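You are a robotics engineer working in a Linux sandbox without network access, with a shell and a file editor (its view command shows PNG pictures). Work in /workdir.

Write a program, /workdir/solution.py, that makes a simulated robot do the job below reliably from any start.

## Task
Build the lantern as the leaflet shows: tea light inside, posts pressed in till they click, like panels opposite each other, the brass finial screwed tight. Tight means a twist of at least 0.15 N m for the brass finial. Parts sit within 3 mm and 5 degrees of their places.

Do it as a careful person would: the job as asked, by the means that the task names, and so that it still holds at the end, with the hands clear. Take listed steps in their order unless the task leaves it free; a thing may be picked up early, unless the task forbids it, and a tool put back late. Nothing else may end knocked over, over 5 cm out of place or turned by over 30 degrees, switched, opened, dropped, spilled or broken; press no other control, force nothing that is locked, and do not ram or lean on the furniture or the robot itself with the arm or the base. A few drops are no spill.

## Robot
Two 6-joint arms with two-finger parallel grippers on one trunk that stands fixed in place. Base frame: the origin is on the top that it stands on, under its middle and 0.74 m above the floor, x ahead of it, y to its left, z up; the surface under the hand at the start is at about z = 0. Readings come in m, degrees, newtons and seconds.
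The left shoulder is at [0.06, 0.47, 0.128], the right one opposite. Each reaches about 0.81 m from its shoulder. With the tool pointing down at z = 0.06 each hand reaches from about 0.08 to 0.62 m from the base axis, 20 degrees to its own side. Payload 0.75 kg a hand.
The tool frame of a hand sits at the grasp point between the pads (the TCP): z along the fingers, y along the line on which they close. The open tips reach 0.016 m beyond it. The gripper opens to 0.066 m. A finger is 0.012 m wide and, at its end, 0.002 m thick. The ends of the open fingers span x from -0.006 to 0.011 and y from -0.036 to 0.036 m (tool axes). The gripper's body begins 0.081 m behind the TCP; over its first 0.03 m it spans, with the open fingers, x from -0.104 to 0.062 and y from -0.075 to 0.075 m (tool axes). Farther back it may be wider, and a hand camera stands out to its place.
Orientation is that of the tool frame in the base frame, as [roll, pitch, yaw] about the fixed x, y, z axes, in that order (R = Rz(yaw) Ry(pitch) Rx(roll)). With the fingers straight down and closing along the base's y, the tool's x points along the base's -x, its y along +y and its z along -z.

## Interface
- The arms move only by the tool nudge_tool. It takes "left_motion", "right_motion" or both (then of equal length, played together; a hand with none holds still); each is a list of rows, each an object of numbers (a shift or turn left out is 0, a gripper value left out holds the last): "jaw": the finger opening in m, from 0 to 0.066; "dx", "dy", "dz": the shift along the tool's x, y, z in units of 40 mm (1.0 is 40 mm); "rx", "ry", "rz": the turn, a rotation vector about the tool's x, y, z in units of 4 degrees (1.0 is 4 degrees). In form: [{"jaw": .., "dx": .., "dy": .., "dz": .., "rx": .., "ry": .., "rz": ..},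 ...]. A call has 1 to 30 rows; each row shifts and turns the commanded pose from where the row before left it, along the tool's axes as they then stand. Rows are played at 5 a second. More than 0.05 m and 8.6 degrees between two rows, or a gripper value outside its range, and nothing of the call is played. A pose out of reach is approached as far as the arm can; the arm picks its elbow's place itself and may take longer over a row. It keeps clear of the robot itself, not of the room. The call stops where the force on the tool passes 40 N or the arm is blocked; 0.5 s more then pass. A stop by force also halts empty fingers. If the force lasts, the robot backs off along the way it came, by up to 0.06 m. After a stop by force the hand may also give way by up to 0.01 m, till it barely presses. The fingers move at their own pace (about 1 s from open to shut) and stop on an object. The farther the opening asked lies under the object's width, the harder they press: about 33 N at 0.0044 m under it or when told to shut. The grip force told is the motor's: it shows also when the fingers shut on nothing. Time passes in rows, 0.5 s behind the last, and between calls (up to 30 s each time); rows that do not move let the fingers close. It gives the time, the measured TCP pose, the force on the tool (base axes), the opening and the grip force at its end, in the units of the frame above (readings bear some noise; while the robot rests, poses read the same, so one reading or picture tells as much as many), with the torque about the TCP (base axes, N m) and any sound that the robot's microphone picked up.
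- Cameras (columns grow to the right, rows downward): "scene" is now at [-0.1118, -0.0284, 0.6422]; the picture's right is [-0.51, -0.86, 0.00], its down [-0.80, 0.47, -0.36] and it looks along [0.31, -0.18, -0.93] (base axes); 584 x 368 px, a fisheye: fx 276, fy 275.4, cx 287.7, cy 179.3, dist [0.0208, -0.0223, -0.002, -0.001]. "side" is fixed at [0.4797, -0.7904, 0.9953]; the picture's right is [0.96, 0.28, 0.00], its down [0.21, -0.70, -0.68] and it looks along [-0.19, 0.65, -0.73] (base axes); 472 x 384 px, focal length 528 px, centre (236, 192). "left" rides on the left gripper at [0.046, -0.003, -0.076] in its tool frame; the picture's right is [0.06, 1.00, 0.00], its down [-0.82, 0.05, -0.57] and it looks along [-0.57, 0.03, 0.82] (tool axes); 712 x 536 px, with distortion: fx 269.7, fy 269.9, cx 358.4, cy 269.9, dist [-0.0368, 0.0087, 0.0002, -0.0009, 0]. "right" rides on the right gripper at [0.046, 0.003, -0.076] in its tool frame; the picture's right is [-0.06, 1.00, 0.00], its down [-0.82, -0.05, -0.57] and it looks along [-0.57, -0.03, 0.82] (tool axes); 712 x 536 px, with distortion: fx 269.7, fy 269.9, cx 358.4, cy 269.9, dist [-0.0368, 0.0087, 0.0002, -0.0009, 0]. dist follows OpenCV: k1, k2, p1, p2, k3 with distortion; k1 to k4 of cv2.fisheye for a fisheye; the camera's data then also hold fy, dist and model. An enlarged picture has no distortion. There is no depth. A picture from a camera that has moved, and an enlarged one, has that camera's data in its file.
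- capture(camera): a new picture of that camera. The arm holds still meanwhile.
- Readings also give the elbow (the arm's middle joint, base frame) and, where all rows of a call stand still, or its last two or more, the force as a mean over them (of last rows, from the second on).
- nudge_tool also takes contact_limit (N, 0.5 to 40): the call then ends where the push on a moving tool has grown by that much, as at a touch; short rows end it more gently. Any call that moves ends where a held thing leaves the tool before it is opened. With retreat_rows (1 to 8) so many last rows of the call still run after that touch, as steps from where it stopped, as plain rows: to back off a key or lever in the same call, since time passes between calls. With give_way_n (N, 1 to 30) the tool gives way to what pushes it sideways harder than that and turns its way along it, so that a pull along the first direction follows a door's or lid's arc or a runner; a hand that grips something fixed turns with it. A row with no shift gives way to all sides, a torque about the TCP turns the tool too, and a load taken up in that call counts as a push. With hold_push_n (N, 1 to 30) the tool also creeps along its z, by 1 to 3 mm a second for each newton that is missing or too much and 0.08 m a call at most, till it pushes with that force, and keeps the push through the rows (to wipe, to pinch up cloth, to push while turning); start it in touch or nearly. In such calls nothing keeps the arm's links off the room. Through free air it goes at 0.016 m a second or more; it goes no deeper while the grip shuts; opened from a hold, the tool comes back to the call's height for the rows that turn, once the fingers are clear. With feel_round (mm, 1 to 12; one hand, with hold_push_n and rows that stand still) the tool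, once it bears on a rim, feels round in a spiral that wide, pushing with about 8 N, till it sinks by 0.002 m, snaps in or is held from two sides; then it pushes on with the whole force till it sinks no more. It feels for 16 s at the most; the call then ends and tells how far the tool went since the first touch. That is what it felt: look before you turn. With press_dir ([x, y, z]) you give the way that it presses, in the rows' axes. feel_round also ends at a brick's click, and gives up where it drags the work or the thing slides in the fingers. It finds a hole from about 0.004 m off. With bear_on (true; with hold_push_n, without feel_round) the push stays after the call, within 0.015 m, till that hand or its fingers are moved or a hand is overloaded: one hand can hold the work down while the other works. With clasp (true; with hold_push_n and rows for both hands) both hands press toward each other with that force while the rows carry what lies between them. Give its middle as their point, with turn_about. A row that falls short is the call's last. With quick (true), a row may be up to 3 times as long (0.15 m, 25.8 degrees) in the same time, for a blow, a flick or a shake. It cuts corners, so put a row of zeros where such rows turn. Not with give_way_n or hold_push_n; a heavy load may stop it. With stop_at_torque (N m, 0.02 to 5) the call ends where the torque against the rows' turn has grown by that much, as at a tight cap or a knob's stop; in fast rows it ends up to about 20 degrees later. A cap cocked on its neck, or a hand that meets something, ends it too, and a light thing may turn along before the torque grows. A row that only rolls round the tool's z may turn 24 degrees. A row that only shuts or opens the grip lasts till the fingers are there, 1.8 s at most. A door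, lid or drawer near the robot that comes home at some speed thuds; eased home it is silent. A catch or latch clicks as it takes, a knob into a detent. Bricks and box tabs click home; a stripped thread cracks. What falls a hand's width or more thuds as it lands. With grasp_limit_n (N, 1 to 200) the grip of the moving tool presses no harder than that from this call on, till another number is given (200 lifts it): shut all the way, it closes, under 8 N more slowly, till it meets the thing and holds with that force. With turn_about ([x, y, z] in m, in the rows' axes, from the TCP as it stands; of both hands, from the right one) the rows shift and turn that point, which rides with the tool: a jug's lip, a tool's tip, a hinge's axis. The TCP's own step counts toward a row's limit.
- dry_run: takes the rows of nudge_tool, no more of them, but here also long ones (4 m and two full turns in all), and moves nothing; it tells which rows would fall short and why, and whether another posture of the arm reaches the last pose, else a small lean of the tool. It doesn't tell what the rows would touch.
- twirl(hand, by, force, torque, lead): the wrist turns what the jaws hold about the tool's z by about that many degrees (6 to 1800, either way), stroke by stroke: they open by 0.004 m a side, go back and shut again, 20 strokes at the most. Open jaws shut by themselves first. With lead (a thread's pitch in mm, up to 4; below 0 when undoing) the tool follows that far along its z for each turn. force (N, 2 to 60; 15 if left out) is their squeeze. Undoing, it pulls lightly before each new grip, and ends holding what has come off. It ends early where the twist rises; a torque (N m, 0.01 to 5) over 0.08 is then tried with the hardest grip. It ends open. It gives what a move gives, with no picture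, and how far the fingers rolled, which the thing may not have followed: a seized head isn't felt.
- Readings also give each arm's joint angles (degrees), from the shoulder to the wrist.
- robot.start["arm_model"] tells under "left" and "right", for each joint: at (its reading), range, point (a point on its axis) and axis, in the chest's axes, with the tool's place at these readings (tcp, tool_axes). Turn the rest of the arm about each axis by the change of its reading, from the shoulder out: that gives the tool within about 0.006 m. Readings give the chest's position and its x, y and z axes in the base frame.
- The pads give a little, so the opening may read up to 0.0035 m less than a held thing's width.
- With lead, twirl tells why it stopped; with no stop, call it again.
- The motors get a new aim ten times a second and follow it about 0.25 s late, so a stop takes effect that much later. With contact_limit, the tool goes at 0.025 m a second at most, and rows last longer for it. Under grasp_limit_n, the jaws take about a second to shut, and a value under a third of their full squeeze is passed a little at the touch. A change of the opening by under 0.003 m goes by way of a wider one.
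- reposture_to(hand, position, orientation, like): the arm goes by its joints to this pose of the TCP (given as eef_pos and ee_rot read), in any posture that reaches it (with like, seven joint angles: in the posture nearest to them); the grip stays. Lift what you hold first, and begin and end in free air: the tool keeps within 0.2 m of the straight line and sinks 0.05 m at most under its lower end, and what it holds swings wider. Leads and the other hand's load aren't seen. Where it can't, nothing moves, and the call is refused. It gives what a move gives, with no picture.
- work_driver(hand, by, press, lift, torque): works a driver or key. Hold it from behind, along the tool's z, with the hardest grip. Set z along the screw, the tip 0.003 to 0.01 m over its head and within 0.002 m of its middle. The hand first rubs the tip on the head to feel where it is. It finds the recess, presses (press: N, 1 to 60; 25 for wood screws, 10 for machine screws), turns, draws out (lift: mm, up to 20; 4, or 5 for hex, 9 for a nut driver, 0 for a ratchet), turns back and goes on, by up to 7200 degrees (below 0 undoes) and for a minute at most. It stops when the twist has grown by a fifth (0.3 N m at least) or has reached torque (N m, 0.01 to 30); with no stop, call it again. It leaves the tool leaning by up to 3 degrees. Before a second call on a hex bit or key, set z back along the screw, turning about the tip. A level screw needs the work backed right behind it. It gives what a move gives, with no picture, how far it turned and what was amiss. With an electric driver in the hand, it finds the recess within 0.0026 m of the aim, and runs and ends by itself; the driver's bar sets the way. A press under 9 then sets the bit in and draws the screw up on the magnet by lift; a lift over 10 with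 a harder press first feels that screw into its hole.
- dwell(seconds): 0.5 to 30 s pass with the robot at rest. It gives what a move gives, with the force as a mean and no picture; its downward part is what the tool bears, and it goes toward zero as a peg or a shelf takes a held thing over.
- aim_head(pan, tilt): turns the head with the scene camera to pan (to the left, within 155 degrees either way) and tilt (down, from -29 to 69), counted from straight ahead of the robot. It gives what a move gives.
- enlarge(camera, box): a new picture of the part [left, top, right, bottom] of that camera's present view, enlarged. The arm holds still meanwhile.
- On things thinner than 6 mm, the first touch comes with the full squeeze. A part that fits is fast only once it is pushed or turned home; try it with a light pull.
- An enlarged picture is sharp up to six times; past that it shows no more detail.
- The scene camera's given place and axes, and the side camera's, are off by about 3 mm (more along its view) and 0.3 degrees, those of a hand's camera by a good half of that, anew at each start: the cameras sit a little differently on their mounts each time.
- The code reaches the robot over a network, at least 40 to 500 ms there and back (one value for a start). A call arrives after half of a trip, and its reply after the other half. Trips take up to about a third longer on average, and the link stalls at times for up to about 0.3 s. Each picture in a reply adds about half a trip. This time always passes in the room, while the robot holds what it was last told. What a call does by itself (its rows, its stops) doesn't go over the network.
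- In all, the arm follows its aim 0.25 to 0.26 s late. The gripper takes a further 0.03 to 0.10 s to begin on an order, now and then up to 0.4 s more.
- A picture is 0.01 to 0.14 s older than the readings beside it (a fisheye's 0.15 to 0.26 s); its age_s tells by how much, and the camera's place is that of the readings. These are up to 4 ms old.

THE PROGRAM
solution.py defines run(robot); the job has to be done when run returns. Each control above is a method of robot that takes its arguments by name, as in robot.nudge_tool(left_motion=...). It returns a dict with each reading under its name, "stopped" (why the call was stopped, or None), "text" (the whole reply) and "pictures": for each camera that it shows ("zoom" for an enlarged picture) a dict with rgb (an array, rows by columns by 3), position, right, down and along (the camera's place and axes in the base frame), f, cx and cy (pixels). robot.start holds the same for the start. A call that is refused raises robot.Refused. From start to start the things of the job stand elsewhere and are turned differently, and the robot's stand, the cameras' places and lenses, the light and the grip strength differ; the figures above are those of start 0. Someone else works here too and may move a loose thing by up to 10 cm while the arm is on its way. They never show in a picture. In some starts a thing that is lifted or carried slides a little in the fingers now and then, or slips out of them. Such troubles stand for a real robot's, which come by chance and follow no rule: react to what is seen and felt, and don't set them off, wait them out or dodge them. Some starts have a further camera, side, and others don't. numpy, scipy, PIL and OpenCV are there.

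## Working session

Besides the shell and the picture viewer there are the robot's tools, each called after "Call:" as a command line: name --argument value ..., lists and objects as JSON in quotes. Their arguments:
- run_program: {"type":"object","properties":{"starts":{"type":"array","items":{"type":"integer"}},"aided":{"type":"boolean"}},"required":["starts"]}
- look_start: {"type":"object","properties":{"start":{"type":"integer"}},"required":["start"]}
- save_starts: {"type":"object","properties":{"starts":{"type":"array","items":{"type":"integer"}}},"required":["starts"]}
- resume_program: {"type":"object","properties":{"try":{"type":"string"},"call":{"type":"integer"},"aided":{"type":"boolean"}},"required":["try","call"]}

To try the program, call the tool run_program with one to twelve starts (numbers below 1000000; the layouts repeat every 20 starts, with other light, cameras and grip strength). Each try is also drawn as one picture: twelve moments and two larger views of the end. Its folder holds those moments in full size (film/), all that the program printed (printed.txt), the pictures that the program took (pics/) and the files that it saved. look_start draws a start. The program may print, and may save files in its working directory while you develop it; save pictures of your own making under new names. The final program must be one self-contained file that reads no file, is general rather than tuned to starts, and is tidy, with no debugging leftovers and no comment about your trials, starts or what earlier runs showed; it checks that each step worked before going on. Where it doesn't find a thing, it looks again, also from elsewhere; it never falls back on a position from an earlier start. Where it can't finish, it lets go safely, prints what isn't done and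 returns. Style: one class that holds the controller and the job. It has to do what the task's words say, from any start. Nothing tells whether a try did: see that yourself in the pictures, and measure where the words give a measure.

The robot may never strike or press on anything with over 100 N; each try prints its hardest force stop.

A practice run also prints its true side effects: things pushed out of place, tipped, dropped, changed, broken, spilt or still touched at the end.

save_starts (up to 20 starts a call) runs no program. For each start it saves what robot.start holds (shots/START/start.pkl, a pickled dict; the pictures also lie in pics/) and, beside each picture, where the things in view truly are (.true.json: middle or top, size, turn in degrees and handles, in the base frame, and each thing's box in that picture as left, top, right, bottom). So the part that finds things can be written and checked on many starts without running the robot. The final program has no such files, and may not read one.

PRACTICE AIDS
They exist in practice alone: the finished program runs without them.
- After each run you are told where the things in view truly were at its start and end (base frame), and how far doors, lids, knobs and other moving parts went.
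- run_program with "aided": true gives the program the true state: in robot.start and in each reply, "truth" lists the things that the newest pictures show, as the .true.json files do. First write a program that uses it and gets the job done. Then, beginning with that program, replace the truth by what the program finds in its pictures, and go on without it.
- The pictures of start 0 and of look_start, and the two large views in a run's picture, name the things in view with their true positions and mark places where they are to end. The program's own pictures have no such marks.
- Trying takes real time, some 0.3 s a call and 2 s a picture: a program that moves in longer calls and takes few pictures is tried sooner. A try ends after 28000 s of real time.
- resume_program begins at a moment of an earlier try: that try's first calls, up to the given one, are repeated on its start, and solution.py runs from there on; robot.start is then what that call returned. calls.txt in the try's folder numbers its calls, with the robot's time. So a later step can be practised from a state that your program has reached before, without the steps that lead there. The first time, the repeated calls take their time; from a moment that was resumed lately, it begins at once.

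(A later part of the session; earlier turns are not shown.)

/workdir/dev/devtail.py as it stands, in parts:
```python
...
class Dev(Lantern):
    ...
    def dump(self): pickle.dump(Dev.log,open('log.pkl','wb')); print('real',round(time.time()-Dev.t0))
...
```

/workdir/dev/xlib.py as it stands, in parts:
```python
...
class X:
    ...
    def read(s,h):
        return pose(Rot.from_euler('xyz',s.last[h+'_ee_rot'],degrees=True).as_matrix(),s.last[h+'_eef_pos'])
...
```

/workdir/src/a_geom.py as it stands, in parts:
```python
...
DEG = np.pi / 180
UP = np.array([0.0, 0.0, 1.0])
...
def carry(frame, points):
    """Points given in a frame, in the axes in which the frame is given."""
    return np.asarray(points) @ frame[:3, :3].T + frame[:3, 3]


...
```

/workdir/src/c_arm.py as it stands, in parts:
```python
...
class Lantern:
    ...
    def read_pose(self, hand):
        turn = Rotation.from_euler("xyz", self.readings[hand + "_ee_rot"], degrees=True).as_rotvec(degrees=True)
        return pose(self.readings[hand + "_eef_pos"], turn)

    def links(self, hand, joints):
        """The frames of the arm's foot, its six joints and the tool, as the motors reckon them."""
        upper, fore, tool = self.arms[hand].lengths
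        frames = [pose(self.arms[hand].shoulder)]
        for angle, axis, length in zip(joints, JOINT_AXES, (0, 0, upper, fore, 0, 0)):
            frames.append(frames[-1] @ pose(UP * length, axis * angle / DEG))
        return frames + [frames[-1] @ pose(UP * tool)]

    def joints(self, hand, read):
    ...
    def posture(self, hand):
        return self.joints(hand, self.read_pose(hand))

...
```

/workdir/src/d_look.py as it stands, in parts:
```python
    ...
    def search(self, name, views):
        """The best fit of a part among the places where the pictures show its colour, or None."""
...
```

```bash
cd /workdir; cat > dev/taps.py <<'E'
import sys,pickle,re,glob
exec(''.join(open(f'/workdir/src/{n}.py').read() for n in('a_geom','b_vision','c_arm'))+'\n'+open('/workdir/dev/dv.py').read())
out=[]
for run in sorted(glob.glob('/workdir/runs/033_start*')):
    L=pickle.load(open(run+'/log.pkl','rb')); s=int(run.split('start')[1])%20
    x=Lantern(SimpleNamespace(start=pickle.load(open(f'/workdir/shots/{s}/start.pkl','rb'))))
    tally=0
    for l in open(run+'/notes.txt'):
        m=re.match(r'\[(\d+) \d+s\] PRESS \((-?1), (-?1)\) (\w+) \[(.*?)\] \S+ (\d)',l)
        if m: corner=(int(m[2]),int(m[3])); h=m[4]; tally=int(m[6]); tl=[float(v) for v in m[5].split()]
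        if '] near' in l: near=[float(v) for v in re.search(r'\[([^]]*)\] \[',l[8:].split('near')[1])[1].split()]
        m=re.match(r'\[(\d+) \d+s\]\s+tapped (\S+)',l)
        if m:
            n=int(m[1]); a,b=L[n-2],L[n-1]
            x.readings.update(a['r']); qa=x.posture(h); Ta=x.read_pose(h); la=x.joints(h,a['aim'][h])-qa
            x.readings.update(b['r']); qb=x.posture(h); Tb=x.read_pose(h)
            q=qa.copy(); q[1]=qb[1]; P=x.links(h,q)[7]; rad=np.array([np.cos(qa[0]),np.sin(qa[0]),0]); tan=np.cross(UP,rad)
            d=(carry(Tb,UP*0.016)-carry(P,UP*0.016))*1000; heard=b['r'].get('heard','')
            out.append(dict(run=run[-3:],h=h,corner=corner,depth=float(m[2]),tally=tally,snap=heard.count('snap'),pop=heard.count('pop'),rad=d@rad,tan=d@tan,dq=(qb-qa)/DEG,q=qa/DEG,lag=la/DEG,near=near,tl=tl,heard=heard,F=a['r'][h+'_wrist_force']))
pickle.dump(out,open('/tmp/taps.pkl','wb'))
E
python3 dev/taps.py; python3 - <<'E'
import pickle,numpy as np
np.set_printoptions(precision=2,suppress=True,linewidth=200)
T=pickle.load(open('/tmp/taps.pkl','rb')); print(len(T))
for t in T[:48]: print(t['run'],t['h'][0],t['corner'],t['depth'],t['tally'],'%-16s'%t['heard'],'rad %.1f tan %.1f'%(t['rad'],t['tan']),'dq',t['dq'],'nz',t['near'][2],'lag',t['lag'])
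import collections
for key in ('depth','tally','run'):
    g=collections.defaultdict(list)
    for t in T: g[t[key]].append(t)
    for k,v in sorted(g.items()): print(key,k,len(v),'popany %.2f snapany %.2f'%(np.mean([t['pop']>0 for t in v]),np.mean([t['snap']>0 for t in v])),'rad %.2f+-%.2f tan %.2f+-%.2f'%(np.mean([t['rad'] for t in v]),np.std([t['rad'] for t in v]),np.mean([t['tan'] for t in v]),np.std([t['tan'] for t in v])),np.mean([t['q'] for t in v],0).round() if key=='run' else '')
E
```

```text
339
400 r (1, -1) 0.007 0 snap             rad -1.4 tan 1.5 dq [ 0.28 -0.96  0.05 -0.19  0.3  -0.4 ] nz 1.1 lag [ 0.54 -0.06  1.1  -0.07 -0.03  0.96]
400 r (-1, -1) 0.007 1 snap             rad 0.0 tan 2.2 dq [ 0.13 -1.24  0.11  0.35 -0.14 -0.32] nz -0.2 lag [0.56 0.33 0.5  0.57 0.08 1.09]
400 r (1, 1) 0.007 2                  rad -2.1 tan 1.2 dq [ 0.2  -1.24  1.63 -0.17 -0.71 -0.13] nz 1.6 lag [ 0.35 -2.02  2.6  -0.03 -1.21  0.88]
400 r (-1, 1) 0.007 2 snap             rad -1.2 tan 2.4 dq [ 0.02 -1.09  0.62  0.58 -0.28  0.02] nz -1.4 lag [ 0.19 -0.78  0.78  0.79 -0.31  0.75]
400 r (1, -1) 0.007 3                  rad -0.7 tan 1.6 dq [ 0.21 -1.05 -0.06 -0.02  0.25  0.02] nz -0.7 lag [ 0.46 -0.37  1.01  0.07  0.06  1.13]
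400 r (-1, -1) 0.007 3 pop, pop         rad 0.1 tan 1.4 dq [ 0.12 -0.99  0.12  0.13 -0.17 -0.19] nz 0.7 lag [0.51 0.31 0.46 0.44 0.14 1.22]
400 r (1, 1) 0.007 1                  rad -0.9 tan 1.2 dq [ 0.1  -1.75  0.72  0.06 -0.31  0.02] nz -0.6 lag [ 0.2  -2.33  2.33  0.2  -0.72  1.08]
400 r (-1, 1) 0.007 1 pop              rad 0.2 tan 1.8 dq [ 0.29 -0.65  0.05 -0.17 -0.09 -0.21] nz 1.0 lag [ 0.38 -0.9   0.68  0.39 -0.03  0.88]
400 r (1, -1) 0.01 0 snap             rad -1.4 tan 1.0 dq [ 0.02 -1.47  0.94  0.21 -0.66 -0.1 ] nz 0.3 lag [ 0.31 -0.34  1.38  0.19 -0.12  1.07]
400 r (-1, -1) 0.01 1 snap, pop        rad -0.3 tan 0.9 dq [ 0.05 -1.11  0.04  0.13  0.04 -0.16] nz 0.2 lag [0.41 0.25 0.38 0.43 0.23 1.16]
400 r (1, 1) 0.01 1                  rad -1.2 tan 1.0 dq [ 0.13 -1.02 -0.02 -0.05  0.33  0.03] nz -1.7 lag [ 0.23 -1.81  1.29  0.11 -0.18  1.11]
400 r (-1, 1) 0.01 1 snap             rad -0.2 tan 0.8 dq [ 0.03 -1.    0.74  0.12 -0.65 -0.17] nz 1.7 lag [ 0.08 -0.61  0.63  0.66 -0.2   0.93]
400 r (1, -1) 0.01 2                  rad -1.9 tan 1.2 dq [ 0.25 -1.23  0.16 -0.21  0.32 -0.13] nz -0.3 lag [ 0.44 -0.19  1.    0.04  0.18  1.11]
400 r (-1, -1) 0.01 2 pop              rad -0.2 tan 2.0 dq [ 0.23 -1.17  0.25  0.08 -0.25  0.12] nz 0.2 lag [0.49 0.43 0.27 0.58 0.19 1.26]
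400 r (1, 1) 0.01 1 pop, pop         rad -1.5 tan -0.5 dq [ 0.11 -1.29  0.91 -0.42 -0.32  0.05] nz -1.4 lag [ 0.22 -1.8   2.01 -0.03 -0.76  1.06]
400 r (-1, 1) 0.01 0 snap             rad -0.4 tan 1.8 dq [ 0.01 -0.79 -0.02  0.46  0.14 -0.38] nz 1.0 lag [ 0.05 -0.57  0.23  0.84  0.    0.87]
400 r (1, -1) 0.014 1 snap, pop        rad -0.7 tan 2.3 dq [ 0.2  -1.12  0.36  0.18 -0.21 -0.11] nz 1.1 lag [ 0.42 -0.11  1.2   0.17 -0.33  1.04]
400 r (-1, -1) 0.014 1 snap, pop        rad -1.0 tan 1.9 dq [ 0.19 -1.25  0.2   0.14  0.02 -0.33] nz 0.6 lag [0.48 0.45 0.39 0.48 0.17 1.1 ]
400 r (1, 1) 0.014 1                  rad -1.6 tan 0.2 dq [ 0.12 -1.04  0.07 -0.24  0.38 -0.01] nz -0.5 lag [ 0.18 -1.5   1.2   0.03 -0.37  1.14]
400 r (-1, 1) 0.014 2 snap             rad 0.1 tan 1.3 dq [-0.05 -0.65 -0.46  0.46  0.43 -0.14] nz -2.7 lag [ 0.02 -0.26 -0.28  0.88  0.19  0.72]
400 r (1, -1) 0.014 3 pop              rad 0.0 tan 1.6 dq [ 0.22 -0.96  0.26 -0.04 -0.29 -0.38] nz -0.3 lag [ 0.28  0.23  0.81  0.27 -0.21  0.89]
400 r (-1, -1) 0.014 2 pop, pop         rad -0.4 tan 1.3 dq [ 0.17 -1.4   0.03  0.04  0.07 -0.13] nz 0.3 lag [0.38 0.41 0.17 0.52 0.15 0.97]
400 r (1, 1) 0.014 0 snap             rad -0.8 tan 0.6 dq [ 0.15 -1.31  0.26 -0.22  0.01 -0.08] nz -0.7 lag [ 0.1  -1.55  1.4   0.13 -0.48  0.76]
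400 r (-1, 1) 0.014 1 snap             rad -0.3 tan 0.7 dq [ 0.03 -0.66 -0.43  0.11  0.5  -0.06] nz -0.5 lag [ 0.01 -0.43 -0.05  0.68  0.34  0.91]
400 r (1, -1) 0.007 2                  rad -0.4 tan 1.6 dq [ 0.01 -1.    0.39  0.41 -0.32 -0.81] nz 1.2 lag [ 0.16  0.06  1.09  0.45 -0.32  0.81]
400 r (-1, -1) 0.007 2 snap             rad -0.5 tan 1.3 dq [ 0.07 -1.29  0.29  0.22 -0.21 -0.16] nz -0.5 lag [0.31 0.53 0.36 0.77 0.04 1.15]
400 r (1, 1) 0.007 3                  rad -2.5 tan 1.5 dq [ 0.04 -1.78  1.63  0.31 -0.59 -0.21] nz -1.3 lag [-0.1  -2.17  2.5   0.67 -1.12  0.9 ]
400 r (-1, 1) 0.007 3                  rad 0.4 tan 0.8 dq [ 0.06 -0.93  0.02  0.06 -0.14 -0.04] nz -1.3 lag [ 0.01 -0.42  0.31  0.81 -0.07  0.93]
400 r (1, -1) 0.011 3 snap             rad -1.0 tan 1.1 dq [ 0.02 -1.26  0.52  0.25 -0.31 -0.49] nz 1.4 lag [ 0.01 -0.09  1.42  0.6  -0.38  0.72]
400 r (-1, -1) 0.011 4 pop              rad -1.5 tan 0.9 dq [ 0.14 -1.04  0.11 -0.03  0.26 -0.05] nz -0.3 lag [0.28 0.49 0.45 0.7  0.13 1.02]
400 r (1, 1) 0.011 3                  rad -1.8 tan 0.5 dq [ 0.04 -1.85  1.15  0.06 -0.41 -0.05] nz -1.5 lag [-0.   -2.11  2.44  0.58 -1.    0.89]
400 r (-1, 1) 0.011 3                  rad -0.9 tan 0.2 dq [ 0.1  -0.61  0.08 -0.18  0.15 -0.01] nz -0.0 lag [ 0.01 -0.49  0.41  0.75 -0.03  0.88]
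400 r (1, -1) 0.007 3 snap             rad 0.0 tan 1.0 dq [ 0.17 -1.22  0.56 -0.09 -0.61  0.08] nz 1.4 lag [ 0.27  0.12  1.27  0.29 -0.45  0.96]
400 r (-1, -1) 0.007 4 pop              rad -0.4 tan 1.9 dq [ 0.02 -1.36  0.36  0.48 -0.32 -0.45] nz 0.6 lag [ 0.16  0.48  0.72  0.8  -0.35  0.75]
400 r (1, 1) 0.007 3 pop              rad -2.4 tan 2.4 dq [ 0.   -1.58  1.19  0.62 -0.29 -0.2 ] nz -2.1 lag [-0.14 -1.87  2.15  0.84 -0.96  0.77]
400 r (-1, 1) 0.007 2 snap             rad -0.2 tan -0.1 dq [ 0.03 -0.62  0.18 -0.11 -0.13 -0.37] nz 0.9 lag [-0.1  -0.48  0.7   0.82 -0.39  0.54]
400 r (1, -1) 0.007 3                  rad -1.4 tan 0.4 dq [ 0.   -1.33  0.62  0.11 -0.31 -0.51] nz 0.9 lag [-0.03 -0.14  1.69  0.5  -0.68  0.6 ]
400 r (-1, -1) 0.007 3 pop, pop         rad -0.1 tan 1.7 dq [ 0.02 -1.12  0.27  0.41 -0.28 -0.14] nz 0.8 lag [ 0.09  0.55  0.69  0.93 -0.28  0.81]
400 r (1, 1) 0.007 1 snap             rad -2.2 tan 0.1 dq [ 0.03 -1.49  0.8  -0.05 -0.03 -0.07] nz -1.7 lag [-0.12 -2.14  2.6   0.57 -1.18  0.73]
400 r (-1, 1) 0.007 2 snap             rad 0.1 tan 0.6 dq [ 0.01 -0.35 -0.06  0.14  0.04 -0.29] nz 0.7 lag [-0.15 -0.36  0.61  0.92 -0.24  0.6 ]
400 r (1, -1) 0.01 3 snap, pop        rad -1.1 tan -0.5 dq [ 0.08 -1.57  0.42 -0.31 -0.16  0.01] nz -1.0 lag [ 0.12 -0.08  1.34  0.26 -0.4   0.72]
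400 r (-1, -1) 0.01 3 pop, pop         rad -0.8 tan 3.0 dq [ 0.23 -1.04  0.03  0.37  0.19  0.38] nz 1.3 lag [0.21 0.64 0.47 0.86 0.04 1.2 ]
400 r (1, 1) 0.01 1                  rad -2.0 tan -0.0 dq [ 0.08 -1.16  0.79 -0.2  -0.09 -0.05] nz -0.2 lag [ 0.03 -1.74  2.21  0.45 -0.96  0.72]
400 r (-1, 1) 0.01 2 snap             rad 0.1 tan 1.5 dq [ 0.02 -0.92  0.26  0.34 -0.28 -0.37] nz -0.4 lag [-0.13 -0.52  0.8   1.09 -0.33  0.35]
400 r (1, -1) 0.01 3 pop, pop         rad -0.6 tan 2.3 dq [ 0.3  -1.13  0.33 -0.03 -0.21 -0.09] nz 0.3 lag [ 0.18  0.27  1.13  0.35 -0.37  0.62]
400 r (-1, -1) 0.01 1 snap             rad -0.1 tan 1.7 dq [-0.02 -1.1   0.09  0.5  -0.08  0.01] nz 0.7 lag [-0.01  0.7   0.55  1.02 -0.09  0.95]
400 r (1, 1) 0.01 2 snap             rad -0.9 tan 0.5 dq [ 0.06 -1.65  0.99 -0.03 -0.51 -0.04] nz -1.8 lag [-0.07 -1.81  2.23  0.59 -1.1   0.44]
400 r (-1, 1) 0.01 3 snap             rad -0.2 tan 1.6 dq [ 0.12 -1.06 -0.05  0.16  0.09  0.03] nz -0.2 lag [-0.08 -0.41  0.45  0.96 -0.19  0.44]
depth 0.007 168 popany 0.22 snapany 0.45 rad -1.00+-0.82 tan 0.26+-1.07 
depth 0.01 75 popany 0.36 snapany 0.61 rad -0.79+-0.72 tan 0.42+-1.04 
depth 0.011 40 popany 0.40 snapany 0.30 rad -1.03+-0.82 tan 0.07+-1.13 
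depth 0.014 56 popany 0.52 snapany 0.54 rad -0.58+-0.74 tan 0.28+-1.17 
tally 0 27 popany 0.00 snapany 0.74 rad -0.98+-0.88 tan 0.33+-0.79 
tally 1 83 popany 0.25 snapany 0.61 rad -0.82+-0.81 tan 0.34+-1.09 
tally 2 101 popany 0.36 snapany 0.60 rad -0.81+-0.82 tan 0.26+-1.01 
tally 3 92 popany 0.42 snapany 0.34 rad -0.91+-0.74 tan 0.30+-1.27 
tally 4 36 popany 0.36 snapany 0.00 rad -1.13+-0.81 tan 0.11+-0.98 
run 400 48 popany 0.33 snapany 0.48 rad -0.79+-0.75 tan 1.19+-0.78 [64. 36. 55.  1. 89. 18.]
run 402 16 popany 0.12 snapany 0.31 rad -0.92+-0.45 tan 0.72+-0.63 [-56.  31.  63.   3.  87.  13.]
run 403 31 popany 0.16 snapany 0.39 rad -1.34+-0.92 tan 0.82+-0.72 [65. 35. 56. -1. 87.  0.]
run 406 36 popany 0.42 snapany 0.50 rad -0.95+-0.79 tan -0.06+-1.49 [ 2. 34. 58. -3. 87.  4.]
run 407 56 popany 0.36 snapany 0.46 rad -0.80+-0.76 tan 0.34+-0.91 [-1. 40. 49.  1. 90. -1.]
run 409 26 popany 0.23 snapany 0.38 rad -0.71+-0.79 tan -0.81+-1.02 [-64.  35.  57.   1.  89.   8.]
run 410 37 popany 0.41 snapany 0.65 rad -0.84+-0.74 tan 0.41+-0.80 [ 2. 35. 58.  1. 87.  3.]
run 412 16 popany 0.19 snapany 0.50 rad -0.88+-0.86 tan -0.41+-0.34 [-70.  30.  66.  -0.  85.  -3.]
run 415 56 popany 0.43 snapany 0.54 rad -0.83+-0.86 tan 0.13+-0.98 [ 0. 40. 49.  1. 90.  3.]
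run 418 17 popany 0.18 snapany 0.41 rad -0.99+-0.78 tan -0.68+-0.64 [77. 29. 67. -3. 85. 16.]
```

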